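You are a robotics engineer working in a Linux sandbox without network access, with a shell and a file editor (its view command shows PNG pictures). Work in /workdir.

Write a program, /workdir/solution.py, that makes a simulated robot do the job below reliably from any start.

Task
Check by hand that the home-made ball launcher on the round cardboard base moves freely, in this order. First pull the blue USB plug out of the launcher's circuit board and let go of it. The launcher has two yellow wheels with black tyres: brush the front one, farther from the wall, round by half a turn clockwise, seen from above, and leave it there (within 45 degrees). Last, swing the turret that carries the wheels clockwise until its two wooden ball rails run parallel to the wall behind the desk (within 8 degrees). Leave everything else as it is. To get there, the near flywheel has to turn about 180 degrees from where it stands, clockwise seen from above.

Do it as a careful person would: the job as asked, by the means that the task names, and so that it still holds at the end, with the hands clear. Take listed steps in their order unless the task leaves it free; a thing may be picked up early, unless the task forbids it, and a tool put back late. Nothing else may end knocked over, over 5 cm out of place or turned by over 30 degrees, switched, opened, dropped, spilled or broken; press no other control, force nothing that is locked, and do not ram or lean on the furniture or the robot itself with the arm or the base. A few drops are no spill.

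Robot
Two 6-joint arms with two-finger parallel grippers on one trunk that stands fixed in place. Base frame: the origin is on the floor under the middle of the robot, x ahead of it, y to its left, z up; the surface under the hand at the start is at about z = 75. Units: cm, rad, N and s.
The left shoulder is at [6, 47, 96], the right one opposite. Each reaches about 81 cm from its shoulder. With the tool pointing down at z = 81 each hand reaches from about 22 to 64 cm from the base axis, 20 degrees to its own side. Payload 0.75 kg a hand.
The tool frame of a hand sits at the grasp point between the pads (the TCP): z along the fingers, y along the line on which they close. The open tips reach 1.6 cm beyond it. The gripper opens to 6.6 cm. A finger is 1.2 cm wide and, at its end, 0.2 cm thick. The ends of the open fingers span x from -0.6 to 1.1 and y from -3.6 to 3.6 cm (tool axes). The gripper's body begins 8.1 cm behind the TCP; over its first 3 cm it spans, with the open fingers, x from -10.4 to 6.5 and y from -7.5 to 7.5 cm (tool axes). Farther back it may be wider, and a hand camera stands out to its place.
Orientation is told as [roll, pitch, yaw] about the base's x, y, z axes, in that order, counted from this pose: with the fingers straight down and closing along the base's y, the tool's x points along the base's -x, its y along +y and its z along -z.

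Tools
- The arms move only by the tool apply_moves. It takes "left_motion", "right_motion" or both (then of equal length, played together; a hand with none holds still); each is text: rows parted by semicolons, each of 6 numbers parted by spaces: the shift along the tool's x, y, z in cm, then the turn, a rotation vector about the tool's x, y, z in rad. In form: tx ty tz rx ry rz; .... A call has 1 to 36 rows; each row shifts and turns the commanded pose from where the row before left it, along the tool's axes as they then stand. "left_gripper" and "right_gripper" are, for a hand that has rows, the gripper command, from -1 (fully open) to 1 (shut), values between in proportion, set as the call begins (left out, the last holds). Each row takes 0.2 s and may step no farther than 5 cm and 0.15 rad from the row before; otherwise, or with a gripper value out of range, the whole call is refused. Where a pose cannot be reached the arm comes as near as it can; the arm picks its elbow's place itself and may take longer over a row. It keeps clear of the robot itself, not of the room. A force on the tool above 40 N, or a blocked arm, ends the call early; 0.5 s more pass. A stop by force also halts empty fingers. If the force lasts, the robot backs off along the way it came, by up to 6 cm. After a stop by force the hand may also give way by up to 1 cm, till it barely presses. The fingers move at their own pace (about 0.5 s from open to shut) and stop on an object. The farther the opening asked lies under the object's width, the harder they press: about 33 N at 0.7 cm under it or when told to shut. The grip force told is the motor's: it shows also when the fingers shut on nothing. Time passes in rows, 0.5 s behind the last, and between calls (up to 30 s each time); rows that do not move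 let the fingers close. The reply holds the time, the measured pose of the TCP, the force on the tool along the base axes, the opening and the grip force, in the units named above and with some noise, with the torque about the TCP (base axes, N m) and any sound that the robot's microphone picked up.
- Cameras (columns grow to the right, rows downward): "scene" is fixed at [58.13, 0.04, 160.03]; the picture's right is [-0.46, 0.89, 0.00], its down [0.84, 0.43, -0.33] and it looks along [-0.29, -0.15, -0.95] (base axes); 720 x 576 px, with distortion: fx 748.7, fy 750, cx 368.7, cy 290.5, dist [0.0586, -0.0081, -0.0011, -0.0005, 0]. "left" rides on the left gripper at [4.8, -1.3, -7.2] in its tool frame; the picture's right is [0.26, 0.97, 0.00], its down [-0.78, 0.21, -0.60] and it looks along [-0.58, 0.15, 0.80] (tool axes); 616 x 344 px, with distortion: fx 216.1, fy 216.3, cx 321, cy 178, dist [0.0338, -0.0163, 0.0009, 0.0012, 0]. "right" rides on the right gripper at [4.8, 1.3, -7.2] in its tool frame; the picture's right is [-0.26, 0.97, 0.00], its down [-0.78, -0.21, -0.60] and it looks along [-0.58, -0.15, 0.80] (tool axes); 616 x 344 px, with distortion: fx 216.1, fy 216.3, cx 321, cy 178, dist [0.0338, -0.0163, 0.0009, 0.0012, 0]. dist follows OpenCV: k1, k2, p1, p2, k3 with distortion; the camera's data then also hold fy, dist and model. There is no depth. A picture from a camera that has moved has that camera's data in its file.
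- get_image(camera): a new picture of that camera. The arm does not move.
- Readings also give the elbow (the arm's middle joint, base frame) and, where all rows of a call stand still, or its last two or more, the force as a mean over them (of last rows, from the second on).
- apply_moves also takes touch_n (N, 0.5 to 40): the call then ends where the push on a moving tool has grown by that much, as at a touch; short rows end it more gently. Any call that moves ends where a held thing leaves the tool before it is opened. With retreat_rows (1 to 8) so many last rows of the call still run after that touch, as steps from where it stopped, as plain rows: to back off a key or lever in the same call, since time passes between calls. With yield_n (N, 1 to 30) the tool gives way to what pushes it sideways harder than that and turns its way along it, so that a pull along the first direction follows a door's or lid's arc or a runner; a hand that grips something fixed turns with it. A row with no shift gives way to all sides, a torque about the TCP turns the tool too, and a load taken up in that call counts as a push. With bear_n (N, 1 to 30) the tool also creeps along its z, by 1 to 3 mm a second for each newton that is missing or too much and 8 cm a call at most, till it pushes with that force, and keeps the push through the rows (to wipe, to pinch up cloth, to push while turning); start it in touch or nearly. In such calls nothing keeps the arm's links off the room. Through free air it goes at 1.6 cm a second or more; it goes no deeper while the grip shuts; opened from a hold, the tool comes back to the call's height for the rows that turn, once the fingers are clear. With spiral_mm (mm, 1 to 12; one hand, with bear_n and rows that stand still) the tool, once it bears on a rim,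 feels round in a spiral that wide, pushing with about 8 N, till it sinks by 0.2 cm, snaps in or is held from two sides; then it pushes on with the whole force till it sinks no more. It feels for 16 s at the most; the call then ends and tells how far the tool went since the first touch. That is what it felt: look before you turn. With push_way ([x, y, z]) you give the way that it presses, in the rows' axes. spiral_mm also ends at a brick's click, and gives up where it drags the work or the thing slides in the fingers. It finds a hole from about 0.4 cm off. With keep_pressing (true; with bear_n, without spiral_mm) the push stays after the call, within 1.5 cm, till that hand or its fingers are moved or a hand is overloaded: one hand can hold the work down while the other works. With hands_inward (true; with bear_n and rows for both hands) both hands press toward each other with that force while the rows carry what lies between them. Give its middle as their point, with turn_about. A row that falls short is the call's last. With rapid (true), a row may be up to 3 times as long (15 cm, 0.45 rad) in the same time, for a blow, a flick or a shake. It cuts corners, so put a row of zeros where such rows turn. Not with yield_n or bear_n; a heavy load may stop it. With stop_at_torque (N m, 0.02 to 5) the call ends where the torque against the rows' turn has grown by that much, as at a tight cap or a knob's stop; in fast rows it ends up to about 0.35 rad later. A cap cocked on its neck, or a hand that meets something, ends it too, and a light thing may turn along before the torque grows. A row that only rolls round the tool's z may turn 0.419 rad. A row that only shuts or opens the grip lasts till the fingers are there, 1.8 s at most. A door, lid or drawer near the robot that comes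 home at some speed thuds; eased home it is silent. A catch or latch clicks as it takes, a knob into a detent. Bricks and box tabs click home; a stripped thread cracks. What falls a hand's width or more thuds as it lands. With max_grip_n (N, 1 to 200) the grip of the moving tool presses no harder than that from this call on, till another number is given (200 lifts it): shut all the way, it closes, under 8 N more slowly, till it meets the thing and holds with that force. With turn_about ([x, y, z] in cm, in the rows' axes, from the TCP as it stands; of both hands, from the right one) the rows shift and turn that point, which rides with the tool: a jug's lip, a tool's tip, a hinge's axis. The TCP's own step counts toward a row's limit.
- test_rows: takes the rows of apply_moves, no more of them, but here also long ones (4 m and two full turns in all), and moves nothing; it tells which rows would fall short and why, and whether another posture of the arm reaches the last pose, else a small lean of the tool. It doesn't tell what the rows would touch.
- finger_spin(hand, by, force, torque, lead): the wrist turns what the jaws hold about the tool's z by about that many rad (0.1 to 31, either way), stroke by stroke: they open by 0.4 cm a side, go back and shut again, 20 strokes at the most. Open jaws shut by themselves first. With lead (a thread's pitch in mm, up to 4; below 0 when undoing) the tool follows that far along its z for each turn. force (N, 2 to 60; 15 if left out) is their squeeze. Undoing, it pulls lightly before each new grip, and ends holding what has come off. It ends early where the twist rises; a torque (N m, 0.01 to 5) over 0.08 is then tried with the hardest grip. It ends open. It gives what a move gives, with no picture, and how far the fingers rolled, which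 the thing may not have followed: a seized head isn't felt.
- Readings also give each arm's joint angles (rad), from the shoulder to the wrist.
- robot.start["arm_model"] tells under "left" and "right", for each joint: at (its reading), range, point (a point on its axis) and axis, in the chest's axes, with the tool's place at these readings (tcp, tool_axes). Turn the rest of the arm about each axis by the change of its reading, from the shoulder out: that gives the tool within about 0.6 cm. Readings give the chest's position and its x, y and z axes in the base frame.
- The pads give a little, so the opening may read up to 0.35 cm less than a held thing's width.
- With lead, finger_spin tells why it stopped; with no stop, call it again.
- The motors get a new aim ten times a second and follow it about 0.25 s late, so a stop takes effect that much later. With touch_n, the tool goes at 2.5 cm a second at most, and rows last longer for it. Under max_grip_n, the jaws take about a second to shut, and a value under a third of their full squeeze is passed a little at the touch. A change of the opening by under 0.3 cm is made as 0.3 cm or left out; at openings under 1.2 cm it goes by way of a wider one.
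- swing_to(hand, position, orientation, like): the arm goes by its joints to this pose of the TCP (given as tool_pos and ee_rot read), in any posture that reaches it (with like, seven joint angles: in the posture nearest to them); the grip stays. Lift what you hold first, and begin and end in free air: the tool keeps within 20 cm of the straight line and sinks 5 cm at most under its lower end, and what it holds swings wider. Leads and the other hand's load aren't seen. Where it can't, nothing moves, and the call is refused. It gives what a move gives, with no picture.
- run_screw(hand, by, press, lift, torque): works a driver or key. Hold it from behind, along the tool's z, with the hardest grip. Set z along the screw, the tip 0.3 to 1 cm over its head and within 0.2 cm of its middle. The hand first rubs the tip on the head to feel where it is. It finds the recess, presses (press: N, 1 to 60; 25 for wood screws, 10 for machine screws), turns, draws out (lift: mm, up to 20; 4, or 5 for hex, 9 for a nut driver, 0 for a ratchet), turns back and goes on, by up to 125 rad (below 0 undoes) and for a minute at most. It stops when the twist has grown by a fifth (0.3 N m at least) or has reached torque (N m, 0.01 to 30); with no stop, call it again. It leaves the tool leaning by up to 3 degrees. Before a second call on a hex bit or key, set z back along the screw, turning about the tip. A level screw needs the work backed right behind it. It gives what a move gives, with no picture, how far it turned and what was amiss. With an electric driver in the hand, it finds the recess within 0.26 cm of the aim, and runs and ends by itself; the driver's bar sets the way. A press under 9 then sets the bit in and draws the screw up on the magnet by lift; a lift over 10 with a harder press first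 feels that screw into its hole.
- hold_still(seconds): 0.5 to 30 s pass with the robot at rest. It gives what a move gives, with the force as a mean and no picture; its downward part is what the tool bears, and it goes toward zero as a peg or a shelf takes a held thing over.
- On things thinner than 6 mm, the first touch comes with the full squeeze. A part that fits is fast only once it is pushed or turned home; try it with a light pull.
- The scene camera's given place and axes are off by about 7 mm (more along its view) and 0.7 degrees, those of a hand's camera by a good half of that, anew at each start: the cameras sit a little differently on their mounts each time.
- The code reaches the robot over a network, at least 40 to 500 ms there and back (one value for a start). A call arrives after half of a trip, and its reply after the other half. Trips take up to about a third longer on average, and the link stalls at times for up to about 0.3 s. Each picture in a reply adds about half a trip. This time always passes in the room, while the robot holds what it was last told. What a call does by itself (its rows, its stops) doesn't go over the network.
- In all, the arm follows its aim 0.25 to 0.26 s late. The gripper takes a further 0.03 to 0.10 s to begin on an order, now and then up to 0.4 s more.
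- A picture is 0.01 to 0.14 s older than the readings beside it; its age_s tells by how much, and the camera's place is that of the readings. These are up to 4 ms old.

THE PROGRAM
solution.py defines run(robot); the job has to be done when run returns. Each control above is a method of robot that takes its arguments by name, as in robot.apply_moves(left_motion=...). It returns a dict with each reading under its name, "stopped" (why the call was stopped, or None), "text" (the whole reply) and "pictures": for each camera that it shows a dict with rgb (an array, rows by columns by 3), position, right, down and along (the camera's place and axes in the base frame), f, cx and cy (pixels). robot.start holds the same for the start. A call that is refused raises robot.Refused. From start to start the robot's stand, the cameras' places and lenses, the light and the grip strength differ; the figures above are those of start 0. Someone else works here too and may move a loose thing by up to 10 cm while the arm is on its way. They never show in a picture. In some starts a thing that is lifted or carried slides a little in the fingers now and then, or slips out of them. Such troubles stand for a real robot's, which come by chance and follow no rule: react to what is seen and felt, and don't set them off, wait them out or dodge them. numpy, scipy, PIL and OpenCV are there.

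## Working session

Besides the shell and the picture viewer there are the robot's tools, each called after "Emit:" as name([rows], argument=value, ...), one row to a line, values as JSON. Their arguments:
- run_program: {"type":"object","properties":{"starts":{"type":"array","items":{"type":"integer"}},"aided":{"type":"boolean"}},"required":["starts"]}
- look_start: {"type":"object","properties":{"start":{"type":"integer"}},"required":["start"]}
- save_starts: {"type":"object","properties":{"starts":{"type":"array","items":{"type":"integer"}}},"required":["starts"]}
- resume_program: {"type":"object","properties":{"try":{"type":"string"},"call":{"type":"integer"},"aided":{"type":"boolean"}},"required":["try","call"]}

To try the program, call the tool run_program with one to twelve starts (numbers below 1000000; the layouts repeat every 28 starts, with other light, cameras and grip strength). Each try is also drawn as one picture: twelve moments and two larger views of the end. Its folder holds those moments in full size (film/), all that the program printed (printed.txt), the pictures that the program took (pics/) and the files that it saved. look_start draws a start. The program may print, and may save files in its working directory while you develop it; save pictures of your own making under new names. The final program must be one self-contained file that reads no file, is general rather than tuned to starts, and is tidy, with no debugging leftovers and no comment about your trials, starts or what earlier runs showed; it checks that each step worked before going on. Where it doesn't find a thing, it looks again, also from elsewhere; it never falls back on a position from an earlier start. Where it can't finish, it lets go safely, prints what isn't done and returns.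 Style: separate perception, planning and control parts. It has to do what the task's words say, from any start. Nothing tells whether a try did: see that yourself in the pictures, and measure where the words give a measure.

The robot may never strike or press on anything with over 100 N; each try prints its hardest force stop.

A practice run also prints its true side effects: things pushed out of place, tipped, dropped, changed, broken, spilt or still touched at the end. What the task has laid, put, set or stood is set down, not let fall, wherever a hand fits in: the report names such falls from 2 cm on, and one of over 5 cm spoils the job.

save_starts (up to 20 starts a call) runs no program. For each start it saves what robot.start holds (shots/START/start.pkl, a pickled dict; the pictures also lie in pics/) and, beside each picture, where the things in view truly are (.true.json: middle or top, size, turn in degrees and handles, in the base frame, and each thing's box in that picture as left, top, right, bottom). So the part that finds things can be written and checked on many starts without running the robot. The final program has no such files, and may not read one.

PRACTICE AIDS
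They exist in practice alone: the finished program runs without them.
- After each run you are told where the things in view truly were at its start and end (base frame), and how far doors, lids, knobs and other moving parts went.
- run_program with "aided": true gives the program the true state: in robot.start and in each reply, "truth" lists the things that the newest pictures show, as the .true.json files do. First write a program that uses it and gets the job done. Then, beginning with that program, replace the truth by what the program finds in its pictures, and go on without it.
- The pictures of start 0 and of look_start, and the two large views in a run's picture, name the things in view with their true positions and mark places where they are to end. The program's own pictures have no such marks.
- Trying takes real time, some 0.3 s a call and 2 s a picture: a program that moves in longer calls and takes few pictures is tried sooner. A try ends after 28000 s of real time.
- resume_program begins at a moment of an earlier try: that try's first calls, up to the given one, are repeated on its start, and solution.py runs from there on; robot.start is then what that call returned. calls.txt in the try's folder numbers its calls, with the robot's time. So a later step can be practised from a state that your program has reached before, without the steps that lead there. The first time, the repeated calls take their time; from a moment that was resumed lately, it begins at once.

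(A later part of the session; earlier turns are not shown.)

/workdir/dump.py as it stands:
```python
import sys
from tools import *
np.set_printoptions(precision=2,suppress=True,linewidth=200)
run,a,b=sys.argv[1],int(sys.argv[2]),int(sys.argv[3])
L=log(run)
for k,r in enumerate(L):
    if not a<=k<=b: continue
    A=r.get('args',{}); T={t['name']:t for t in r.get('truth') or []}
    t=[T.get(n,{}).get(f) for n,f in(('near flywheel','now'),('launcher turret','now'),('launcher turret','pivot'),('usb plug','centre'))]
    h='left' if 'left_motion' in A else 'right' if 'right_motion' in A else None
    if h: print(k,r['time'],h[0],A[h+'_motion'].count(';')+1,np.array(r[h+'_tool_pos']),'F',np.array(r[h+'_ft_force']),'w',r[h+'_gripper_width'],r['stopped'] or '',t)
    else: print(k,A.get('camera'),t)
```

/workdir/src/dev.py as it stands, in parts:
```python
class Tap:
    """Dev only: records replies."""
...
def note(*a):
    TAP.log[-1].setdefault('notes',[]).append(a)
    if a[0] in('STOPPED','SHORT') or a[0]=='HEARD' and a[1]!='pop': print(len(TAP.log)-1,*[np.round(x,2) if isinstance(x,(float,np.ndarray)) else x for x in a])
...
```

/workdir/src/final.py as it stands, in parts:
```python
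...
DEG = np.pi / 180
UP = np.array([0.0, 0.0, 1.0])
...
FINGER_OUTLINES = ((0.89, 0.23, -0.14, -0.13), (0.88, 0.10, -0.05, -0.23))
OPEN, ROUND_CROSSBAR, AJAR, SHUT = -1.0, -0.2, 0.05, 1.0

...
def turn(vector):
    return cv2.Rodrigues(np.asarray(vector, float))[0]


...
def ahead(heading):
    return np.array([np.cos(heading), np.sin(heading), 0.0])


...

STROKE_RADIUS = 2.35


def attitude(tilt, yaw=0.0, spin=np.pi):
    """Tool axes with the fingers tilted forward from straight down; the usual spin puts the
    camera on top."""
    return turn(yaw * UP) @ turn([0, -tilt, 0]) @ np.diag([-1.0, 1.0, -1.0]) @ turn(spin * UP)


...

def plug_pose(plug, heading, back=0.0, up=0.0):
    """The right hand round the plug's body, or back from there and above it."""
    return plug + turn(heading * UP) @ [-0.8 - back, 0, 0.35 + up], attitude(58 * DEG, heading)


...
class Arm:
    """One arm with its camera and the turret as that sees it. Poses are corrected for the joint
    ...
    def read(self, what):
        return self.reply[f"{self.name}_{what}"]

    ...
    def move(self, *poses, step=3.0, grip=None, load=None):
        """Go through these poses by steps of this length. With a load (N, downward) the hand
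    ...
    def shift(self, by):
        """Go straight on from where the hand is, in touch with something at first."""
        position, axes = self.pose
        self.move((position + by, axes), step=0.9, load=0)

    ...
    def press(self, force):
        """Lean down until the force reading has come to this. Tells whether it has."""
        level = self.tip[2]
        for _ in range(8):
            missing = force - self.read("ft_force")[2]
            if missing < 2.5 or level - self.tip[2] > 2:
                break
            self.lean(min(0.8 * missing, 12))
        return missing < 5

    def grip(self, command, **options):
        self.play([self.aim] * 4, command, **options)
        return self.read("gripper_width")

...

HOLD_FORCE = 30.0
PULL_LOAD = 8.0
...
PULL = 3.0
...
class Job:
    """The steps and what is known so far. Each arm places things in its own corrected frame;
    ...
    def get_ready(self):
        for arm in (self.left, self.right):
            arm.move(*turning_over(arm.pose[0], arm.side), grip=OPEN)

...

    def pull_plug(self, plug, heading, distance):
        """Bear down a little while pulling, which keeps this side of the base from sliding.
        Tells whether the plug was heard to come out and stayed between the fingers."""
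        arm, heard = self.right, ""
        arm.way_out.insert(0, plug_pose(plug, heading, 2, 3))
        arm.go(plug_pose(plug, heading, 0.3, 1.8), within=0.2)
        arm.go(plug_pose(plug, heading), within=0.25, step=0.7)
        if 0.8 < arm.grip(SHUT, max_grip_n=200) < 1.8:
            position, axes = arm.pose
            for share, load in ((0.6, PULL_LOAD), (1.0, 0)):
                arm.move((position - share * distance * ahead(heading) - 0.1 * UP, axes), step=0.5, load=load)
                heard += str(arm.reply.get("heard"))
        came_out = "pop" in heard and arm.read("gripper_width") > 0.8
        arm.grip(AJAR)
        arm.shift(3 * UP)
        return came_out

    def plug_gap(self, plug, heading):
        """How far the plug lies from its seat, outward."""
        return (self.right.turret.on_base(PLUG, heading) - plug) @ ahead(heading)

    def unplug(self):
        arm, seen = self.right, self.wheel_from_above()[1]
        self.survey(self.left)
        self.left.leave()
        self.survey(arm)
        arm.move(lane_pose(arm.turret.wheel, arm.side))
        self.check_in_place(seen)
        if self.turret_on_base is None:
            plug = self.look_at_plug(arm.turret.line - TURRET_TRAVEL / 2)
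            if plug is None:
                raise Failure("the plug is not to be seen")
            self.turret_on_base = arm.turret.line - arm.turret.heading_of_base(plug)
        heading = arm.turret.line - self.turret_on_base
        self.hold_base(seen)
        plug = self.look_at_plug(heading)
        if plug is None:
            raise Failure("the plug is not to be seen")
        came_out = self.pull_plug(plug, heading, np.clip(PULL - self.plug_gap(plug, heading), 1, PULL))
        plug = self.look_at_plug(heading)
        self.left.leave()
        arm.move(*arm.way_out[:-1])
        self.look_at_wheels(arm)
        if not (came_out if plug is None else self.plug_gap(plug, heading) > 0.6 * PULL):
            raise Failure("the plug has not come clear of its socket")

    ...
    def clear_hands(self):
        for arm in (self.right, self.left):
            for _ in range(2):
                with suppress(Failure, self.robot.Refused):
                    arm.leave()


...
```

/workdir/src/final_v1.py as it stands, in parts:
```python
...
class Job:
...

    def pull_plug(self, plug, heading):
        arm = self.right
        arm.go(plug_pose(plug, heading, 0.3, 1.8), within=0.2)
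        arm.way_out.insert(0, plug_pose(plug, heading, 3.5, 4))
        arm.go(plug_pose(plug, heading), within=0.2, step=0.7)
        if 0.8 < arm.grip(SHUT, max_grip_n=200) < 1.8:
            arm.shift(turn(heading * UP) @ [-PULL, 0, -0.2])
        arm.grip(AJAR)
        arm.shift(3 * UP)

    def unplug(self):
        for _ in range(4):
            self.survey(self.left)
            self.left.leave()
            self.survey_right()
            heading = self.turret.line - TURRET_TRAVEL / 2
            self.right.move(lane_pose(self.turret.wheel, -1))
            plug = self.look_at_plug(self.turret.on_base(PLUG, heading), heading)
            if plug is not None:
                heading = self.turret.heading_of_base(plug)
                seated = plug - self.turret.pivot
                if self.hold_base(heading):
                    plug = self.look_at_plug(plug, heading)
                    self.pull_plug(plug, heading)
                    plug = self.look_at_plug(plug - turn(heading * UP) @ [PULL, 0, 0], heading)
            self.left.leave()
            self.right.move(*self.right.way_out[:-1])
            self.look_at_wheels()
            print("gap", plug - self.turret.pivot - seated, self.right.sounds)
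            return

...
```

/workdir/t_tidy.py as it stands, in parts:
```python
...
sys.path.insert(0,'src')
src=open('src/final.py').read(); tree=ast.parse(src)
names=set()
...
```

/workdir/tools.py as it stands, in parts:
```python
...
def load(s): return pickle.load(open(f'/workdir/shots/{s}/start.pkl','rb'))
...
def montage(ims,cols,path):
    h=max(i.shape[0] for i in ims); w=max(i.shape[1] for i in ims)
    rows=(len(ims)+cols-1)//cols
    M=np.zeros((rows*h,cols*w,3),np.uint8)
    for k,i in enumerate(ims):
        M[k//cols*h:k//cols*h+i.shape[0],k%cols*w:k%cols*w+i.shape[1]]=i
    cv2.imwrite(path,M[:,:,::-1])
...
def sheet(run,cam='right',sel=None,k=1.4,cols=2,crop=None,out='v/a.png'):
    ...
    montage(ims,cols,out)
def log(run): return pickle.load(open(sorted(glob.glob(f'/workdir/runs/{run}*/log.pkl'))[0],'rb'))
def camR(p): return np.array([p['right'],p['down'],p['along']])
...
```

Emit:
resume_program(try="038_start49", call=43, aided=true)

```text
start 49: the program ran to its end; ended at 140 s after 43 calls; force stops 0; side effects: launcher is still touched; usb plug is still touched; jumper is still touched; jumper is still touched; jumper is still touched; jumper is still touched; picture: runs/053_start49/film.png
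truly, at the start (base frame, cm): usb plug middle [50.3, -0.9, 76.7], turned -90.0 degrees; near flywheel middle [53.1, 5.1, 90.0], turned to -0.0 degrees (shut 0.0, open 360.0); launcher turret middle [54.3, 17.1, 97.4], turned to 20.0 degrees (shut 0.0, open 30.0); jumper wire middle [51.5, -0.6, 83.3]; jumper wire middle [42.3, 12.7, 74.6]; jumper wire middle [47.9, 11.5, 76.6]; jumper wire middle [42.0, 13.6, 74.1]; jumper wire middle [52.9, 4.8, 81.0]; jumper wire middle [52.0, -1.9, 83.2]; jumper wire middle [47.5, 15.1, 75.9]; jumper wire middle [46.8, 17.7, 75.2]; jumper wire middle [49.2, 0.0, 77.6]; jumper wire middle [48.6, 3.1, 75.8]; jumper wire middle [48.4, 0.1, 76.3]; far flywheel middle [63.0, 8.7, 90.2], turned to -0.0 degrees (shut 0.0, open 360.0); jumper wire middle [50.2, -9.2, 75.5]
truly, at the end (base frame, cm): usb plug middle [49.2, -1.2, 76.7], turned -88.0 degrees; near flywheel middle [52.3, 4.8, 90.0], turned to 0.0 degrees (shut 0.0, open 360.0); launcher turret middle [54.2, 16.7, 97.4], turned to 20.1 degrees (shut 0.0, open 30.0); jumper wire middle [48.1, -0.7, 77.6]; jumper wire middle [47.4, 0.4, 76.2]; jumper wire middle [47.2, 15.1, 75.9]; jumper wire middle [47.4, 12.1, 76.9]; jumper wire middle [47.7, 3.1, 75.8]; jumper wire middle [46.7, 17.6, 75.2]; jumper wire middle [50.4, -0.8, 83.3]; jumper wire middle [50.9, -2.2, 83.2]; AA battery middle [57.3, 18.3, 76.6], turned -95.0 degrees; jumper wire middle [52.1, 4.5, 81.0]; jumper wire middle [48.7, -9.3, 75.5]; AA battery middle [58.8, 18.1, 76.6], turned 85.0 degrees; jumper wire middle [42.3, 14.1, 75.5]
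truly, parts that move: near flywheel turns from 0 (shut) to 360 (open) degrees: -0 at the start, -0 to -0 on the way, 0 at the end; launcher turret turns from 0 (shut) to 30 (open) degrees: 20 at the start, 20 to 20.1 on the way, 20.1 at the end; far flywheel turns from 0 (shut) to 360 (open) degrees: -0 at the start, -0 to -0 on the way, -0 at the end
down 3.6 0.5 [ 0.2  0.5 -1.7] F [-12 -17  10] w 3.58  plug [50.3 -0.9 76.7] wire [-1.1  0.9  0.9] [59.6, 7.9, 84.8]
   green [([48.5, 0.1, 76.3], [[52.5, -2.4, 77.5], [47.4, 5.1, 76.2], [47.4, 5.1, 76.2], [48.8, -3.0, 76.0]])]
down 3.6 0.8 [ 0.2  0.9 -1.6] F [-14 -20  12] w 3.53  plug [50.3 -0.9 76.7] wire [-1.1  0.9  0.9] [59.6, 7.9, 84.8]
   green [([48.4, 0.1, 76.3], [[52.5, -2.4, 77.5], [47.4, 5.1, 76.2], [47.4, 5.1, 76.2], [48.8, -3.0, 76.1]])]
down 3.6 1.0 [ 0.5  1.1 -1.5] F [ 7 11  6] w 3.6  plug [50.3 -0.9 76.7] wire [-1.1  0.9  0.9] [59.6, 7.9, 84.8]
   green [([48.5, 0.2, 76.3], [[52.5, -2.4, 77.5], [47.4, 5.1, 76.2], [47.4, 5.1, 76.2], [48.8, -2.9, 76.1]])]
down 4.0 0.0 [ 0.3 -0.0 -1.7] F [-12 -17  10] w 3.98  plug [50.3 -0.9 76.7] wire [-1.1  0.9  0.9] [59.6, 7.9, 84.8]
   green [([48.4, 0.1, 76.3], [[52.5, -2.4, 77.5], [47.4, 5.1, 76.2], [47.4, 5.1, 76.2], [48.8, -2.9, 76.1]])]
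down 4.6 0.0 [ 0.3 -0.1 -1.6] F [-10 -18   8] w 4.61  plug [50.3 -0.9 76.7] wire [-1.1  0.9  0.9] [59.6, 7.9, 84.8]
   green [([48.4, 0.1, 76.3], [[52.5, -2.4, 77.5], [47.4, 5.1, 76.2], [47.4, 5.1, 76.2], [48.8, -2.9, 76.1]])]
grip     [ 0.3  0.2 -1.6] F [ -9 -14   7] w 1.3  plug [50.3 -1.0 76.8] wire [-1.1  0.5  0.8] [59.6, 7.9, 84.8]
   green [([48.4, 0.6, 76.3], [[52.4, -2.4, 77.5], [47.4, 5.1, 76.2], [45.5, 0.0, 75.3], [52.4, -2.4, 77.5]])]
pull     [-0.8 -0.1 -1.6] F [21 24 -7] w 1.27  plug [49.2 -1.2 76.7] wire [-1.0  0.5  0.9] [59.0, 7.3, 84.8]
```

```bash
cd /workdir && cat runs/053_start49/printed.txt; python - <<'E'
from tools import *
sheet('053_start49','right',sel=[-6,-5,-4,-3,-2,-1],k=2.0,cols=3,crop=(190,40,430,300))
E
```

```text
down 3.6 0.5 [ 0.2  0.5 -1.7] F [-12 -17  10] w 3.58  plug [50.3 -0.9 76.7] wire [-1.1  0.9  0.9] [59.6, 7.9, 84.8]
   green [([48.5, 0.1, 76.3], [[52.5, -2.4, 77.5], [47.4, 5.1, 76.2], [47.4, 5.1, 76.2], [48.8, -3.0, 76.0]])]
down 3.6 0.8 [ 0.2  0.9 -1.6] F [-14 -20  12] w 3.53  plug [50.3 -0.9 76.7] wire [-1.1  0.9  0.9] [59.6, 7.9, 84.8]
   green [([48.4, 0.1, 76.3], [[52.5, -2.4, 77.5], [47.4, 5.1, 76.2], [47.4, 5.1, 76.2], [48.8, -3.0, 76.1]])]
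down 3.6 1.0 [ 0.5  1.1 -1.5] F [ 7 11  6] w 3.6  plug [50.3 -0.9 76.7] wire [-1.1  0.9  0.9] [59.6, 7.9, 84.8]
   green [([48.5, 0.2, 76.3], [[52.5, -2.4, 77.5], [47.4, 5.1, 76.2], [47.4, 5.1, 76.2], [48.8, -2.9, 76.1]])]
down 4.0 0.0 [ 0.3 -0.0 -1.7] F [-12 -17  10] w 3.98  plug [50.3 -0.9 76.7] wire [-1.1  0.9  0.9] [59.6, 7.9, 84.8]
   green [([48.4, 0.1, 76.3], [[52.5, -2.4, 77.5], [47.4, 5.1, 76.2], [47.4, 5.1, 76.2], [48.8, -2.9, 76.1]])]
down 4.6 0.0 [ 0.3 -0.1 -1.6] F [-10 -18   8] w 4.61  plug [50.3 -0.9 76.7] wire [-1.1  0.9  0.9] [59.6, 7.9, 84.8]
   green [([48.4, 0.1, 76.3], [[52.5, -2.4, 77.5], [47.4, 5.1, 76.2], [47.4, 5.1, 76.2], [48.8, -2.9, 76.1]])]
grip     [ 0.3  0.2 -1.6] F [ -9 -14   7] w 1.3  plug [50.3 -1.0 76.8] wire [-1.1  0.5  0.8] [59.6, 7.9, 84.8]
   green [([48.4, 0.6, 76.3], [[52.4, -2.4, 77.5], [47.4, 5.1, 76.2], [45.5, 0.0, 75.3], [52.4, -2.4, 77.5]])]
pull     [-0.8 -0.1 -1.6] F [21 24 -7] w 1.27  plug [49.2 -1.2 76.7] wire [-1.0  0.5  0.9] [59.0, 7.3, 84.8]
```

View /workdir/v/a.png

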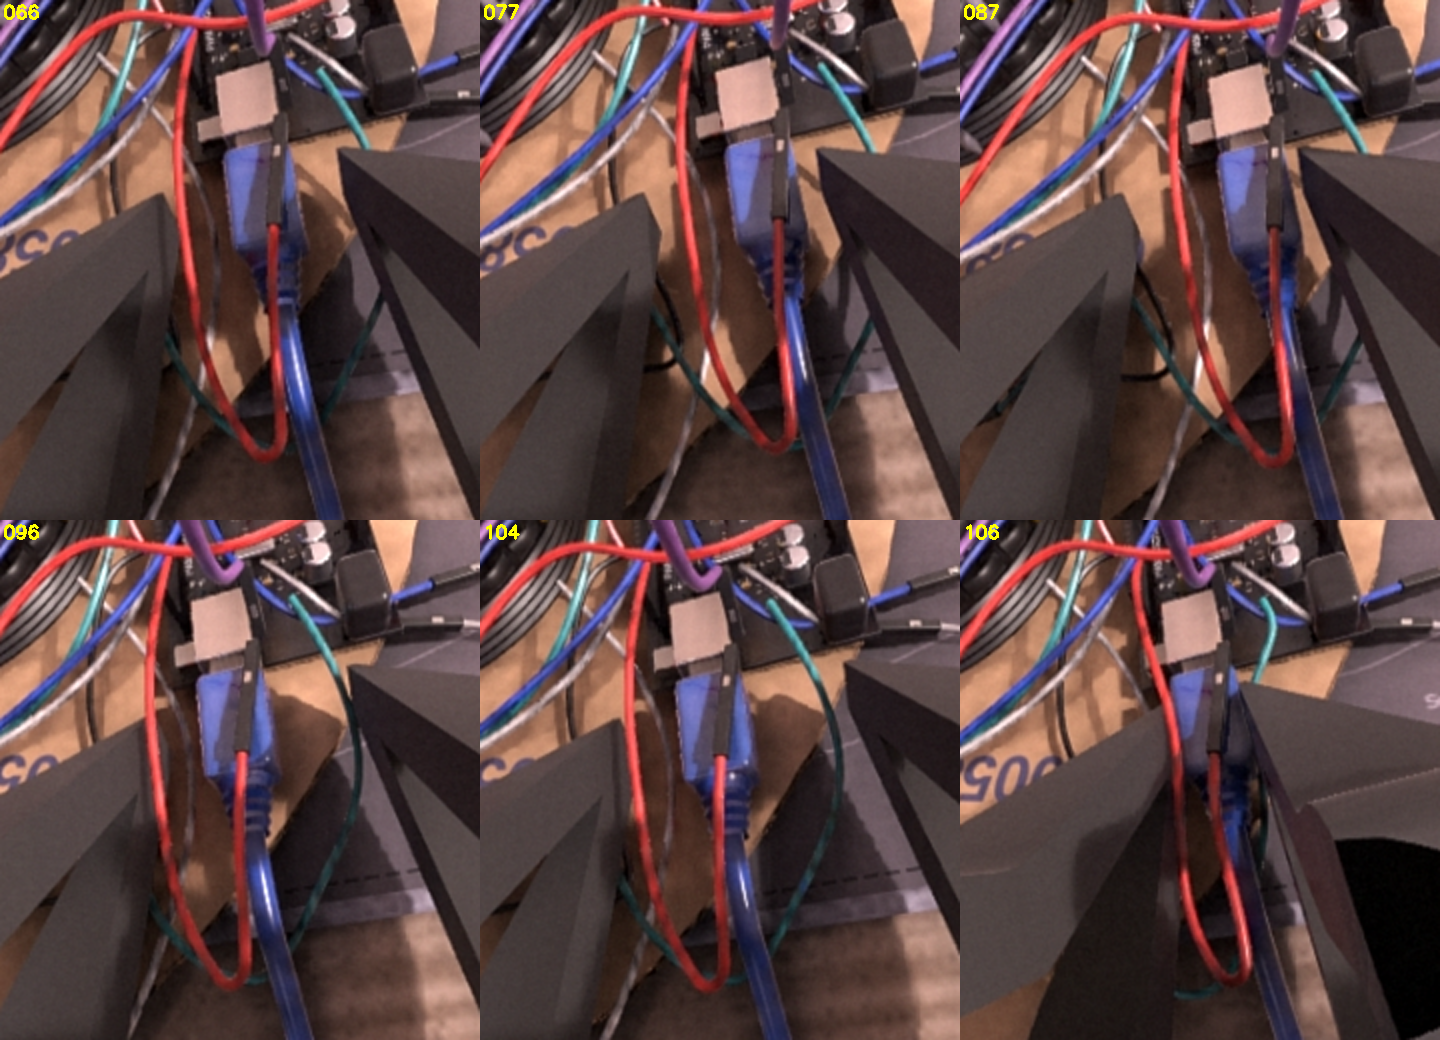

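```bash
cd /workdir && python - <<'E'
s=open('src/final.py').read()
def rep(a,b):
    global s
    assert s.count(a)==1,a
    s=s.replace(a,b)
rep('''def plug_pose(plug, heading, back=0.0, up=0.0):
    """The right hand round the plug's body, or back from there and above it."""
    return plug + turn(heading * UP) @ [-0.8 - back, 0, 0.35 + up], attitude(58 * DEG, heading)
''','''def plug_pose(plug, heading, back=0.0, up=0.0, left=0.0):
    """The right hand round the plug's body, or back from there, above it and to its left."""
    return plug + turn(heading * UP) @ [-0.8 - back, left, 0.35 + up], attitude(58 * DEG, heading)
''')
rep('OPEN, ROUND_CROSSBAR, AJAR, SHUT = -1.0, -0.2, 0.05, 1.0','OPEN, ROUND_CROSSBAR, ROUND_PLUG, AJAR, SHUT = -1.0, -0.2, -0.1, 0.05, 1.0')
rep('''STROKE_RADIUS = 2.35
''','''STROKE_RADIUS = 2.35
# A wire that is pinched with the plug ties it to the board. Coming down this far to the left, one
# finger passes outside the red wire, which then rides over it, and the other inside the green one.
PAST_WIRES = 0.4
''')
rep('''            missing = force - self.read("ft_force")[2]
''','''            missing = force - self.reply.get(f"{self.name}_mean force", self.read("ft_force"))[2]
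''')
a=s.index("    def pull_plug("); b=s.index("    def plug_gap(")
s=s[:a]+'''    def pull_plug(self, plug, heading):
        """Bear down a little at first, which keeps this side of the base from sliding, and go on
        only with a plug that is free. Tells whether it was heard to come out and stayed in the grip."""
        arm, gap, popped = self.right, self.plug_gap(plug, heading), False
        arm.way_out.insert(0, plug_pose(plug, heading, 2, 3))
        arm.go(plug_pose(plug, heading, 0.3, 1.8, PAST_WIRES), within=0.2, grip=ROUND_PLUG)
        arm.go(plug_pose(plug, heading, 0, 0, PAST_WIRES), within=0.25, step=0.7)
        arm.go(plug_pose(plug, heading), within=0.25, grip=AJAR)
        if 0.8 < arm.grip(SHUT, max_grip_n=200) < 1.8:
            (position, axes), way = arm.pose, -np.clip(PULL - gap, 1, PULL) * ahead(heading) - 0.1 * UP
            arm.move((position + 0.7 * way, axes), step=0.5, load=PULL_LOAD)
            popped = "pop" in str(arm.reply.get("heard"))
            if popped or gap > 1:
                arm.move((position + way, axes), step=0.5, load=0)
        came_out = popped and arm.read("gripper_width") > 0.8
        arm.grip(AJAR)
        arm.shift(3 * UP)
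        return came_out

'''+s[b:]
rep("self.pull_plug(plug, heading, np.clip(PULL - self.plug_gap(plug, heading), 1, PULL))","self.pull_plug(plug, heading)")
rep("HOLD_FORCE = 30.0","HOLD_FORCE = 29.0")
open('src/final.py','w').write(s)
E
cat > src/exp3.py <<'E'

def _stop(s): pass
Job.turn_wheel=_stop; Job.swing_turret=_stop
_go=Arm.go
def go(s,pose,within=0.3,**o):
    _go(s,pose,within,**o)
    if s.name=='right' and o.get('step')==0.7 and within==0.25: s.robot.get_image(camera='right'); note('PIC')
Arm.go=go
def run(robot):
    import pickle
    global TAP
    TAP=Tap(robot); np.set_printoptions(precision=2,suppress=True,linewidth=170)
    job=Job(TAP)
    try:
        job.get_ready()
        for _ in range(TRIES):
            try: job.unplug(); print('out'); break
            except Failure as e: print(e); job.clear_hands()
    finally: pickle.dump(TAP.log,open('log.pkl','wb'))
TRIES=1
E
cat src/final.py src/dev.py src/exp3.py > solution.py
```

```text
(no output)
```

Emit:
run_program(starts=[49,909,30,808,11,12,20,6], aided=true)

```text
start 49: the program ran to its end; ended at 117 s after 64 calls; force stops 0; side effects: none; picture: runs/054_start49/film.png
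truly, at the start (base frame, cm): usb plug middle [50.3, -0.9, 76.7], turned -90.0 degrees; near flywheel middle [53.1, 5.1, 90.0], turned to -0.0 degrees (shut 0.0, open 360.0); launcher turret middle [54.3, 17.1, 97.4], turned to 20.0 degrees (shut 0.0, open 30.0); jumper wire middle [51.5, -0.6, 83.3]; jumper wire middle [42.3, 12.7, 74.6]; jumper wire middle [47.9, 11.5, 76.6]; jumper wire middle [42.0, 13.6, 74.1]; jumper wire middle [52.9, 4.8, 81.0]; jumper wire middle [52.0, -1.9, 83.2]; jumper wire middle [47.5, 15.1, 75.9]; jumper wire middle [46.8, 17.7, 75.2]; jumper wire middle [49.2, 0.0, 77.6]; jumper wire middle [48.6, 3.1, 75.8]; jumper wire middle [48.4, 0.1, 76.3]; far flywheel middle [63.0, 8.7, 90.2], turned to -0.0 degrees (shut 0.0, open 360.0); jumper wire middle [50.2, -9.2, 75.5]
truly, at the end (base frame, cm): usb plug middle [47.4, -0.9, 76.3], turned -89.0 degrees; near flywheel middle [53.1, 5.1, 90.0], turned to -0.0 degrees (shut 0.0, open 360.0); launcher turret middle [54.3, 17.1, 97.4], turned to 20.0 degrees (shut 0.0, open 30.0); jumper wire middle [51.4, -0.7, 83.3]; jumper wire middle [52.0, -1.9, 83.2]; jumper wire middle [52.9, 4.8, 81.0]; far flywheel middle [63.0, 8.6, 90.2], turned to -0.0 degrees (shut 0.0, open 360.0); jumper wire middle [49.2, -0.5, 77.5]; jumper wire middle [48.5, 0.2, 76.3]; jumper wire middle [48.6, 3.1, 75.8]; sensor lead middle [57.9, -3.6, 77.9]; sensor lead middle [58.1, -3.6, 78.0]; sensor lead middle [58.4, -3.6, 78.0]; sensor lead middle [58.6, -3.6, 78.0]; jumper wire middle [47.8, 11.6, 76.8]; ball launcher middle [60.0, 8.8, 79.9], turned -92.0 degrees
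truly, parts that move: near flywheel turns from 0 (shut) to 360 (open) degrees: -0 at the start, -0 to -0 on the way, -0 at the end; launcher turret turns from 0 (shut) to 30 (open) degrees: 20 at the start, 20 to 20 on the way, 20 at the end; far flywheel turns from 0 (shut) to 360 (open) degrees: -0 at the start, -0 to -0 on the way, -0 at the end
out

start 909: the program ran to its end; ended at 104 s after 62 calls; force stops 0; side effects: none; picture: runs/054_start909/film.png
truly, at the start (base frame, cm): usb plug middle [50.3, -0.9, 76.7], turned -90.0 degrees; near flywheel middle [53.1, 5.1, 90.0], turned to -0.0 degrees (shut 0.0, open 360.0); launcher turret middle [54.3, 17.1, 97.4], turned to 20.0 degrees (shut 0.0, open 30.0); jumper wire middle [51.5, -0.7, 83.3]; jumper wire middle [52.0, -1.9, 83.2]; jumper wire middle [42.3, 12.7, 74.6]; jumper wire middle [42.0, 13.6, 74.1]; jumper wire middle [47.9, 11.5, 76.6]; jumper wire middle [52.9, 4.8, 81.0]; jumper wire middle [47.5, 15.1, 75.9]; jumper wire middle [49.2, 0.0, 77.6]; jumper wire middle [46.8, 17.7, 75.2]; jumper wire middle [48.6, 3.1, 75.8]; jumper wire middle [48.4, 0.1, 76.3]; jumper wire middle [50.2, -9.2, 75.5]; far flywheel middle [63.0, 8.6, 90.2], turned to -0.0 degrees (shut 0.0, open 360.0)
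truly, at the end (base frame, cm): usb plug middle [47.4, -0.8, 76.3], turned -92.0 degrees; near flywheel middle [53.1, 5.1, 90.0], turned to -0.0 degrees (shut 0.0, open 360.0); launcher turret middle [54.3, 17.1, 97.4], turned to 20.0 degrees (shut 0.0, open 30.0); jumper wire middle [51.4, -0.7, 83.3]; jumper wire middle [52.0, -1.9, 83.2]; jumper wire middle [52.9, 4.8, 81.0]; far flywheel middle [63.0, 8.6, 90.2], turned to -0.0 degrees (shut 0.0, open 360.0); jumper wire middle [49.2, -0.4, 77.5]; jumper wire middle [48.4, 0.2, 76.3]; jumper wire middle [48.6, 3.1, 75.8]; sensor lead middle [57.9, -3.6, 77.9]; sensor lead middle [58.1, -3.6, 78.0]; sensor lead middle [58.4, -3.6, 78.0]; sensor lead middle [58.6, -3.6, 78.0]; jumper wire middle [47.9, 11.5, 76.6]; ball launcher middle [60.0, 8.8, 79.9], turned -92.0 degrees
truly, parts that move: near flywheel turns from 0 (shut) to 360 (open) degrees: -0 at the start, -0 to -0 on the way, -0 at the end; launcher turret turns from 0 (shut) to 30 (open) degrees: 20 at the start, 20 to 20 on the way, 20 at the end; far flywheel turns from 0 (shut) to 360 (open) degrees: -0 at the start, -0 to -0 on the way, -0 at the end
out

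start 30: the program ran to its end; ended at 115 s after 72 calls; force stops 0; side effects: none; picture: runs/054_start30/film.png
truly, at the start (base frame, cm): usb plug middle [50.3, -0.9, 76.7], turned -90.0 degrees; near flywheel middle [53.1, 5.1, 90.0], turned to -0.0 degrees (shut 0.0, open 360.0); launcher turret middle [54.3, 17.1, 97.4], turned to 20.0 degrees (shut 0.0, open 30.0); jumper wire middle [42.3, 12.7, 74.6]; jumper wire middle [42.0, 13.6, 74.1]; jumper wire middle [47.9, 11.5, 76.6]; jumper wire middle [47.5, 15.1, 75.9]; jumper wire middle [46.8, 17.7, 75.2]; jumper wire middle [51.5, -0.6, 83.3]; jumper wire middle [52.9, 4.8, 81.0]; jumper wire middle [52.0, -1.9, 83.2]; jumper wire middle [48.6, 3.1, 75.8]; jumper wire middle [49.2, 0.0, 77.6]; string of hot glue middle [49.2, 26.3, 75.3], turned -90.0 degrees; far flywheel middle [63.0, 8.7, 90.2], turned to -0.0 degrees (shut 0.0, open 360.0); jumper wire middle [48.4, 0.1, 76.3]
truly, at the end (base frame, cm): usb plug middle [47.4, -1.2, 76.3], turned -90.0 degrees; near flywheel middle [53.1, 5.0, 90.0], turned to -0.0 degrees (shut 0.0, open 360.0); launcher turret middle [54.3, 17.1, 97.4], turned to 20.0 degrees (shut 0.0, open 30.0); jumper wire middle [51.4, -0.7, 83.3]; jumper wire middle [52.0, -1.9, 83.2]; jumper wire middle [52.9, 4.8, 81.0]; far flywheel middle [63.0, 8.6, 90.2], turned to -0.0 degrees (shut 0.0, open 360.0); jumper wire middle [49.2, -0.5, 77.5]; jumper wire middle [48.4, 0.2, 76.3]; jumper wire middle [48.6, 3.1, 75.8]; sensor lead middle [57.9, -3.6, 77.9]; sensor lead middle [58.2, -3.6, 78.0]; sensor lead middle [58.4, -3.6, 78.0]; sensor lead middle [58.6, -3.6, 78.0]; jumper wire middle [47.9, 11.5, 76.6]; ball launcher middle [59.9, 8.8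, 79.9], turned -92.0 degrees
truly, parts that move: near flywheel turns from 0 (shut) to 360 (open) degrees: -0 at the start, -0 to -0 on the way, -0 at the end; launcher turret turns from 0 (shut) to 30 (open) degrees: 20 at the start, 20 to 20 on the way, 20 at the end; far flywheel turns from 0 (shut) to 360 (open) degrees: -0 at the start, -0 to -0 on the way, -0 at the end
out

start 808: the program ran to its end; ended at 127 s after 72 calls; force stops 0; side effects: none; picture: runs/054_start808/film.png
truly, at the start (base frame, cm): usb plug middle [50.3, -0.9, 76.7], turned -90.0 degrees; near flywheel middle [53.1, 5.1, 90.0], turned to -0.0 degrees (shut 0.0, open 360.0); launcher turret middle [54.3, 17.1, 97.4], turned to 20.0 degrees (shut 0.0, open 30.0); jumper wire middle [51.5, -0.7, 83.3]; jumper wire middle [42.3, 12.7, 74.6]; jumper wire middle [47.9, 11.5, 76.6]; jumper wire middle [42.0, 13.6, 74.1]; jumper wire middle [52.0, -1.9, 83.2]; jumper wire middle [52.9, 4.8, 81.0]; jumper wire middle [47.5, 15.1, 75.9]; jumper wire middle [46.8, 17.7, 75.2]; jumper wire middle [49.2, 0.0, 77.6]; jumper wire middle [48.6, 3.1, 75.8]; jumper wire middle [48.4, 0.1, 76.3]; far flywheel middle [63.0, 8.6, 90.2], turned to -0.0 degrees (shut 0.0, open 360.0); jumper wire middle [50.2, -9.2, 75.5]
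truly, at the end (base frame, cm): usb plug middle [47.4, -0.9, 76.3], turned -90.0 degrees; near flywheel middle [53.1, 5.1, 90.0], turned to 0.0 degrees (shut 0.0, open 360.0); launcher turret middle [54.3, 17.1, 97.4], turned to 20.0 degrees (shut 0.0, open 30.0); jumper wire middle [51.4, -0.7, 83.3]; jumper wire middle [52.0, -1.9, 83.2]; jumper wire middle [52.9, 4.8, 81.0]; far flywheel middle [63.0, 8.6, 90.2], turned to 0.0 degrees (shut 0.0, open 360.0); jumper wire middle [49.2, -0.4, 77.5]; jumper wire middle [48.4, 0.3, 76.2]; jumper wire middle [48.6, 3.2, 75.8]; sensor lead middle [57.9, -3.6, 77.9]; sensor lead middle [58.1, -3.6, 78.0]; sensor lead middle [58.4, -3.6, 78.0]; sensor lead middle [58.6, -3.6, 78.0]; jumper wire middle [47.8, 11.8, 76.9]; ball launcher middle [59.9, 8.8, 79.9], turned -92.0 degrees
truly, parts that move: near flywheel turns from 0 (shut) to 360 (open) degrees: -0 at the start, -0 to -0 on the way, 0 at the end; launcher turret turns from 0 (shut) to 30 (open) degrees: 20 at the start, 20 to 20 on the way, 20 at the end; far flywheel turns from 0 (shut) to 360 (open) degrees: -0 at the start, -0 to -0 on the way, 0 at the end
out

start 11: the program ran to its end; ended at 102 s after 66 calls; force stops 0; side effects: none; picture: runs/054_start11/film.png
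truly, at the start (base frame, cm): usb plug middle [50.3, -0.9, 76.7], turned -90.0 degrees; near flywheel middle [53.1, 5.1, 90.0], turned to -0.0 degrees (shut 0.0, open 360.0); launcher turret middle [54.3, 17.1, 97.4], turned to 20.0 degrees (shut 0.0, open 30.0); jumper wire middle [42.3, 12.7, 74.6]; jumper wire middle [42.0, 13.6, 74.1]; jumper wire middle [47.9, 11.5, 76.6]; jumper wire middle [47.5, 15.1, 75.9]; jumper wire middle [46.8, 17.7, 75.2]; jumper wire middle [51.5, -0.7, 83.3]; jumper wire middle [52.9, 4.8, 81.0]; jumper wire middle [52.0, -1.9, 83.2]; jumper wire middle [48.6, 3.1, 75.8]; jumper wire middle [49.2, 0.0, 77.6]; jumper wire middle [48.4, 0.1, 76.3]; far flywheel middle [63.0, 8.6, 90.2], turned to -0.0 degrees (shut 0.0, open 360.0); AA battery middle [57.4, 18.8, 76.6], turned -92.0 degrees
truly, at the end (base frame, cm): usb plug middle [47.4, -0.9, 76.3], turned -92.0 degrees; near flywheel middle [53.1, 5.1, 90.0], turned to -0.0 degrees (shut 0.0, open 360.0); launcher turret middle [54.4, 17.1, 97.4], turned to 20.0 degrees (shut 0.0, open 30.0); jumper wire middle [51.4, -0.6, 83.3]; jumper wire middle [52.0, -1.9, 83.2]; jumper wire middle [52.9, 4.8, 81.0]; far flywheel middle [63.0, 8.6, 90.2], turned to -0.0 degrees (shut 0.0, open 360.0); jumper wire middle [49.2, -0.3, 77.5]; jumper wire middle [48.4, 0.3, 76.2]; jumper wire middle [48.6, 3.2, 75.8]; sensor lead middle [57.9, -3.6, 77.9]; sensor lead middle [58.1, -3.6, 78.0]; sensor lead middle [58.4, -3.6, 78.0]; sensor lead middle [58.6, -3.6, 78.0]; jumper wire middle [47.9, 11.5, 76.6]; ball launcher middle [60.0, 8.8, 79.9], turned -92.0 degrees
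truly, parts that move: near flywheel turns from 0 (shut) to 360 (open) degrees: -0 at the start, -0 to -0 on the way, -0 at the end; launcher turret turns from 0 (shut) to 30 (open) degrees: 20 at the start, 20 to 20 on the way, 20 at the end; far flywheel turns from 0 (shut) to 360 (open) degrees: -0 at the start, -0 to -0 on the way, -0 at the end
out

start 12: the program ran to its end; ended at 115 s after 64 calls; force stops 0; side effects: none; picture: runs/054_start12/film.png
truly, at the start (base frame, cm): usb plug middle [50.3, -5.9, 76.7], turned -90.0 degrees; near flywheel middle [53.1, 0.1, 90.0], turned to -0.0 degrees (shut 0.0, open 360.0); launcher turret middle [54.3, 12.1, 97.4], turned to 20.0 degrees (shut 0.0, open 30.0); jumper wire middle [51.5, -5.6, 83.3]; jumper wire middle [52.0, -6.9, 83.2]; jumper wire middle [42.3, 7.7, 74.6]; jumper wire middle [49.2, -5.0, 77.6]; jumper wire middle [42.0, 8.6, 74.1]; jumper wire middle [50.2, -14.2, 75.5]; jumper wire middle [48.4, -4.9, 76.3]; jumper wire middle [47.9, 6.5, 76.6]; jumper wire middle [47.5, 10.1, 75.9]; jumper wire middle [52.9, -0.2, 81.0]; jumper wire middle [46.8, 12.7, 75.2]; jumper wire middle [48.6, -1.9, 75.8]; jumper wire middle [54.6, -16.0, 76.2]
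truly, at the end (base frame, cm): usb plug middle [47.3, -5.9, 76.3], turned -90.0 degrees; near flywheel middle [53.1, 0.0, 90.0], turned to -0.0 degrees (shut 0.0, open 360.0); launcher turret middle [54.3, 12.0, 97.4], turned to 20.1 degrees (shut 0.0, open 30.0); jumper wire middle [51.4, -5.7, 83.3]; jumper wire middle [52.0, -7.0, 83.2]; jumper wire middle [52.9, -0.2, 81.0]; far flywheel middle [63.0, 3.6, 90.2], turned to -0.0 degrees (shut 0.0, open 360.0); jumper wire middle [49.2, -5.6, 77.5]; jumper wire middle [48.4, -4.8, 76.2]; jumper wire middle [48.6, -1.9, 75.8]; sensor lead middle [57.9, -8.6, 77.9]; sensor lead middle [58.2, -8.6, 78.0]; sensor lead middle [58.4, -8.6, 78.0]; sensor lead middle [58.6, -8.6, 78.0]; jumper wire middle [47.9, 6.5, 76.6]; ball launcher middle [59.9, 3.8, 79.9], turned -92.0 degrees
truly, parts that move: near flywheel turns from 0 (shut) to 360 (open) degrees: -0 at the start, -0 to -0 on the way, -0 at the end; launcher turret turns from 0 (shut) to 30 (open) degrees: 20 at the start, 19.9 to 20.1 on the way, 20.1 at the end; far flywheel turns from 0 (shut) to 360 (open) degrees: -0 at the start, -0 to -0 on the way, -0 at the end
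out

start 20: the program ran to its end; ended at 113 s after 65 calls; force stops 0; side effects: none; picture: runs/054_start20/film.png
truly, at the start (base frame, cm): usb plug middle [50.3, -0.9, 76.7], turned -90.0 degrees; near flywheel middle [53.1, 5.1, 90.0], turned to -0.0 degrees (shut 0.0, open 360.0); launcher turret middle [54.3, 17.1, 97.4], turned to 20.0 degrees (shut 0.0, open 30.0); jumper wire middle [42.3, 12.7, 74.6]; jumper wire middle [42.0, 13.6, 74.1]; jumper wire middle [47.9, 11.5, 76.6]; jumper wire middle [51.5, -0.6, 83.3]; jumper wire middle [47.5, 15.1, 75.9]; jumper wire middle [52.9, 4.8, 81.0]; jumper wire middle [46.8, 17.7, 75.2]; jumper wire middle [52.0, -1.9, 83.2]; jumper wire middle [48.6, 3.1, 75.8]; jumper wire middle [49.2, 0.0, 77.6]; jumper wire middle [48.4, 0.1, 76.3]; far flywheel middle [63.0, 8.7, 90.2], turned to -0.0 degrees (shut 0.0, open 360.0); string of hot glue middle [49.2, 26.3, 75.3], turned -90.0 degrees
truly, at the end (base frame, cm): usb plug middle [47.1, -0.9, 76.2], turned -94.0 degrees; near flywheel middle [53.1, 5.1, 90.0], turned to -0.0 degrees (shut 0.0, open 360.0); launcher turret middle [54.3, 17.1, 97.4], turned to 20.0 degrees (shut 0.0, open 30.0); jumper wire middle [51.4, -0.6, 83.3]; jumper wire middle [52.0, -1.9, 83.2]; jumper wire middle [52.9, 4.8, 81.0]; far flywheel middle [63.0, 8.6, 90.2], turned to -0.0 degrees (shut 0.0, open 360.0); jumper wire middle [49.2, -0.5, 77.5]; jumper wire middle [48.5, 0.3, 76.3]; jumper wire middle [48.6, 3.2, 75.8]; sensor lead middle [57.9, -3.6, 77.9]; sensor lead middle [58.1, -3.6, 78.0]; sensor lead middle [58.3, -3.6, 78.0]; sensor lead middle [58.6, -3.6, 78.0]; jumper wire middle [47.9, 11.5, 76.6]; ball launcher middle [59.9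, 8.8, 79.9], turned -92.0 degrees
truly, parts that move: near flywheel turns from 0 (shut) to 360 (open) degrees: -0 at the start, -0 to -0 on the way, -0 at the end; launcher turret turns from 0 (shut) to 30 (open) degrees: 20 at the start, 20 to 20 on the way, 20 at the end; far flywheel turns from 0 (shut) to 360 (open) degrees: -0 at the start, -0 to -0 on the way, -0 at the end
out

start 6: the program ran to its end; ended at 123 s after 68 calls; force stops 0; side effects: none; picture: runs/054_start6/film.png
truly, at the start (base frame, cm): usb plug middle [45.3, -5.9, 76.7], turned -90.0 degrees; near flywheel middle [48.1, 0.1, 90.0], turned to -0.0 degrees (shut 0.0, open 360.0); launcher turret middle [49.3, 12.1, 97.4], turned to 20.0 degrees (shut 0.0, open 30.0); jumper wire middle [47.0, -6.9, 83.2]; hot glue stick middle [51.8, -23.9, 76.3], turned -16.0 degrees; jumper wire middle [46.5, -5.7, 83.3]; hot glue stick middle [52.1, -22.7, 76.3], turned -16.0 degrees; hot glue stick middle [52.4, -21.5, 76.3], turned -16.0 degrees; jumper wire middle [49.6, -16.1, 76.2]; opened glue stick pack middle [52.4, -20.1, 76.0], turned -106.0 degrees; jumper wire middle [45.2, -14.2, 75.5]; ultrasonic sensor middle [57.4, -14.5, 76.2], turned -170.0 degrees; sensor lead middle [53.2, -8.6, 78.0]; sensor lead middle [52.9, -8.6, 77.9]; sensor lead middle [53.4, -8.6, 78.0]; sensor lead middle [53.6, -8.6, 78.0]
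truly, at the end (base frame, cm): usb plug middle [42.5, -6.6, 76.2], turned -89.0 degrees; near flywheel middle [47.8, -0.1, 90.0], turned to -0.0 degrees (shut 0.0, open 360.0); launcher turret middle [49.3, 11.9, 97.4], turned to 19.9 degrees (shut 0.0, open 30.0); jumper wire middle [45.9, -5.7, 83.3]; jumper wire middle [46.5, -7.0, 83.2]; far flywheel middle [57.7, 3.3, 90.2], turned to -0.0 degrees (shut 0.0, open 360.0); jumper wire middle [47.5, -0.3, 81.0]; jumper wire middle [43.7, -5.6, 77.5]; jumper wire middle [43.0, -5.3, 76.2]; jumper wire middle [43.2, -1.9, 75.8]; sensor lead middle [52.5, -8.8, 77.9]; sensor lead middle [52.7, -8.8, 78.0]; sensor lead middle [52.9, -8.8, 78.0]; sensor lead middle [53.2, -8.8, 78.0]; jumper wire middle [42.6, 6.7, 76.9]; ball launcher middle [54.7, 3.5, 79.9], turned -93.0 degrees
truly, parts that move: near flywheel turns from 0 (shut) to 360 (open) degrees: -0 at the start, -0 to -0 on the way, -0 at the end; launcher turret turns from 0 (shut) to 30 (open) degrees: 20 at the start, 19.9 to 20 on the way, 19.9 at the end; far flywheel turns from 0 (shut) to 360 (open) degrees: -0 at the start, -0 to -0 on the way, -0 at the end
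out
```

```bash
cd /workdir && python - <<'E'
from tools import *
ims=[]
for d in sorted(glob.glob('runs/054_*')):
    L=pickle.load(open(d+'/log.pkl','rb'))
    k=next(k for k,r in enumerate(L) if ('PIC',) in r.get('notes',[]))
    i=np.asarray(L[k]['pictures']['right']['rgb'])[50:280,205:415]
    i=cv2.resize((255*(i/255.)**0.8).astype(np.uint8),None,fx=1.7,fy=1.7,interpolation=cv2.INTER_CUBIC); cv2.putText(i,d[14:],(3,18),0,.6,(255,255,0),2); ims.append(i)
montage(ims,4,'v/a.png')
E
python - <<'E'
import pickle
L=pickle.load(open('/workdir/runs/054_start6/log.pkl','rb'))
print([k for k,r in enumerate(L) if r.get('args',{}).get('max_grip_n')==200])
E
python dump.py 054_start6 36 58
```

```text
[53]
36 71.4 l 10 [45.98  9.19 77.4 ] F [-8.   8.8  6.9] w 0.0  [-0.0, 20.0, [54.6, 2.9, 84.8], [45.3, -5.9, 76.7]]
37 73.4 l 6 [45.97  9.39 76.96] F [ 0.  -0.2 11.3] w 0.0  [-0.0, 20.0, [54.6, 2.9, 84.8], [45.3, -5.9, 76.7]]
38 75.4 l 6 [46.    9.5  76.94] F [ 3.5 -2.1 21. ] w 0.0  [-0.0, 20.0, [54.6, 2.9, 84.8], [45.3, -5.9, 76.7]]
39 77.5 l 6 [45.99  9.55 76.93] F [ 3.3 -5.1 27. ] w 0.0  [-0.0, 20.0, [54.6, 2.9, 84.8], [45.3, -5.9, 76.7]]
40 79.3 r 5 [37.23 -4.2  84.14] F [ 0.3 -0.9 -8.2] w 3.1  [-0.0, 20.0, [54.6, 2.9, 84.8], [45.3, -5.9, 76.7]]
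41 right [-0.0, 20.0, [54.6, 2.9, 84.8], [45.3, -5.9, 76.7]]
42 81.5 r 5 [40.16 -4.34 81.58] F [ -6.  -11.    6.8] w 3.1  [-0.0, 20.0, [54.6, 2.9, 84.8], [45.3, -5.9, 76.7]]
43 right [-0.0, 20.0, [54.6, 2.9, 84.8], [45.3, -5.9, 76.7]]
44 83.6 r 4 [43.31 -3.77 78.98] F [ -7.1 -11.6   6.9] w 3.6  [-0.0, 20.0, [54.6, 2.9, 84.8], [45.3, -5.9, 76.7]]
45 85.2 r 4 [43.45 -3.64 79.19] F [  4.2  11.3 -10.3] w 3.6  [-0.0, 20.0, [54.6, 2.9, 84.8], [45.3, -5.9, 76.7]]
46 86.8 r 4 [43.78 -3.65 77.76] F [ -7.7 -10.8   7.7] w 3.6  [-0.0, 20.0, [54.6, 2.9, 84.8], [45.3, -5.9, 76.7]]
47 88.0 r 2 [43.8  -3.61 77.73] F [-0.7 -2.8  9.9] w 3.57  [-0.0, 20.0, [54.6, 2.9, 84.8], [45.3, -5.9, 76.7]]
48 89.0 r 1 [43.8  -3.62 77.72] F [2.9 4.3 9. ] w 3.6  [-0.0, 20.0, [54.6, 2.9, 84.8], [45.3, -5.9, 76.7]]
49 right [-0.0, 20.0, [54.6, 2.9, 84.8], [45.3, -5.9, 76.7]]
50 91.1 r 4 [43.68 -3.81 77.62] F [ 6.9 15.8 -6.3] w 3.13  [-0.0, 20.0, [54.6, 2.9, 84.8], [45.3, -5.9, 76.7]]
51 92.5 r 3 [43.63 -4.06 77.56] F [ 3.5 10.6 -4.7] w 3.13  [-0.0, 20.0, [54.6, 2.9, 84.8], [45.3, -5.9, 76.7]]
52 94.2 r 4 [43.66 -4.06 77.54] F [-6.  -3.1 16.2] w 3.1  [-0.0, 20.0, [54.6, 2.9, 84.8], [45.3, -5.9, 76.7]]
53 96.2 r 4 [43.79 -4.26 77.28] F [-4.3 -0.5 12.3] w 1.22  [-0.0, 20.0, [54.6, 2.9, 84.8], [45.4, -5.9, 76.6]]
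54 98.0 r 5 [42.14 -4.62 77.28] F [ 9.8 14.9  0.8] w 1.22  [-0.0, 19.9, [54.3, 2.6, 84.8], [43.8, -6.2, 76.6]]
55 99.6 r 4 [41.51 -4.88 77.28] F [ 8.8 10.7 -4.8] w 1.22  [-0.0, 19.9, [54.3, 2.6, 84.8], [43.2, -6.5, 76.6]]
56 101.4 r 4 [41.22 -4.77 77.27] F [ 4.3  6.8 -4.4] w 3.13  [-0.0, 19.9, [54.3, 2.6, 84.8], [42.8, -6.8, 76.2]]
57 103.0 r 4 [41.17 -5.22 79.58] F [  5.2  12.5 -10.3] w 3.13  [-0.0, 19.9, [54.3, 2.6, 84.8], [42.5, -6.6, 76.2]]
58 105.1 r 6 [37.19 -4.67 83.67] F [ 6.1 13.  -9.1] w 3.13  [-0.0, 19.9, [54.3, 2.6, 84.8], [42.5, -6.6, 76.2]]
```

View /workdir/v/a.png

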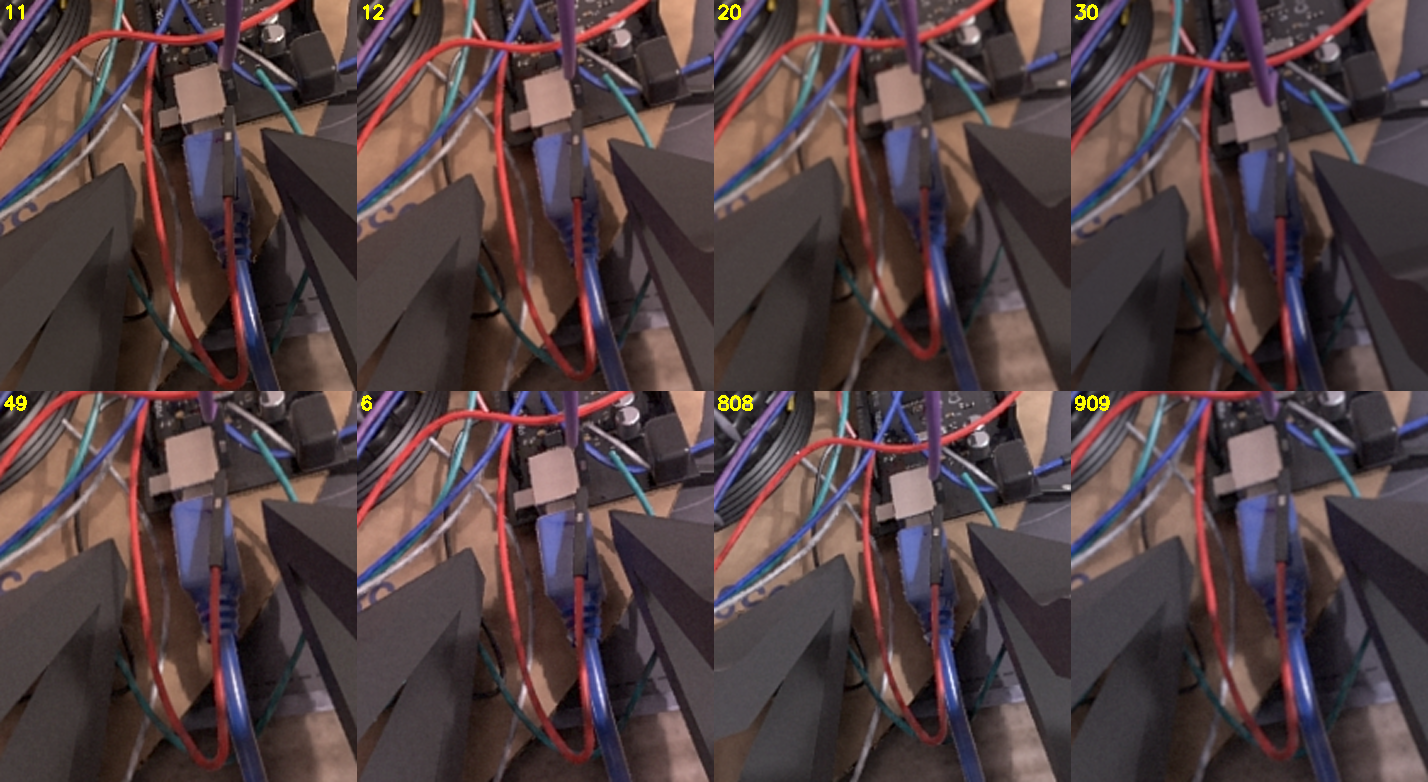

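```bash
cd /workdir && sed -i 's/\[-0.8 - back, left, 0.35 + up\]/[-0.8 - back, left, 0.5 + up]/' src/final.py && grep -n "0.5 + up" src/final.py && cp src/final.py src/final_v6.py && cp src/final.py solution.py && python -c "import ast;ast.parse(open('solution.py').read())" && awk 'length>120' solution.py | wc -l
```

```text
430:    return plug + turn(heading * UP) @ [-0.8 - back, left, 0.5 + up], attitude(58 * DEG, heading)
0
```

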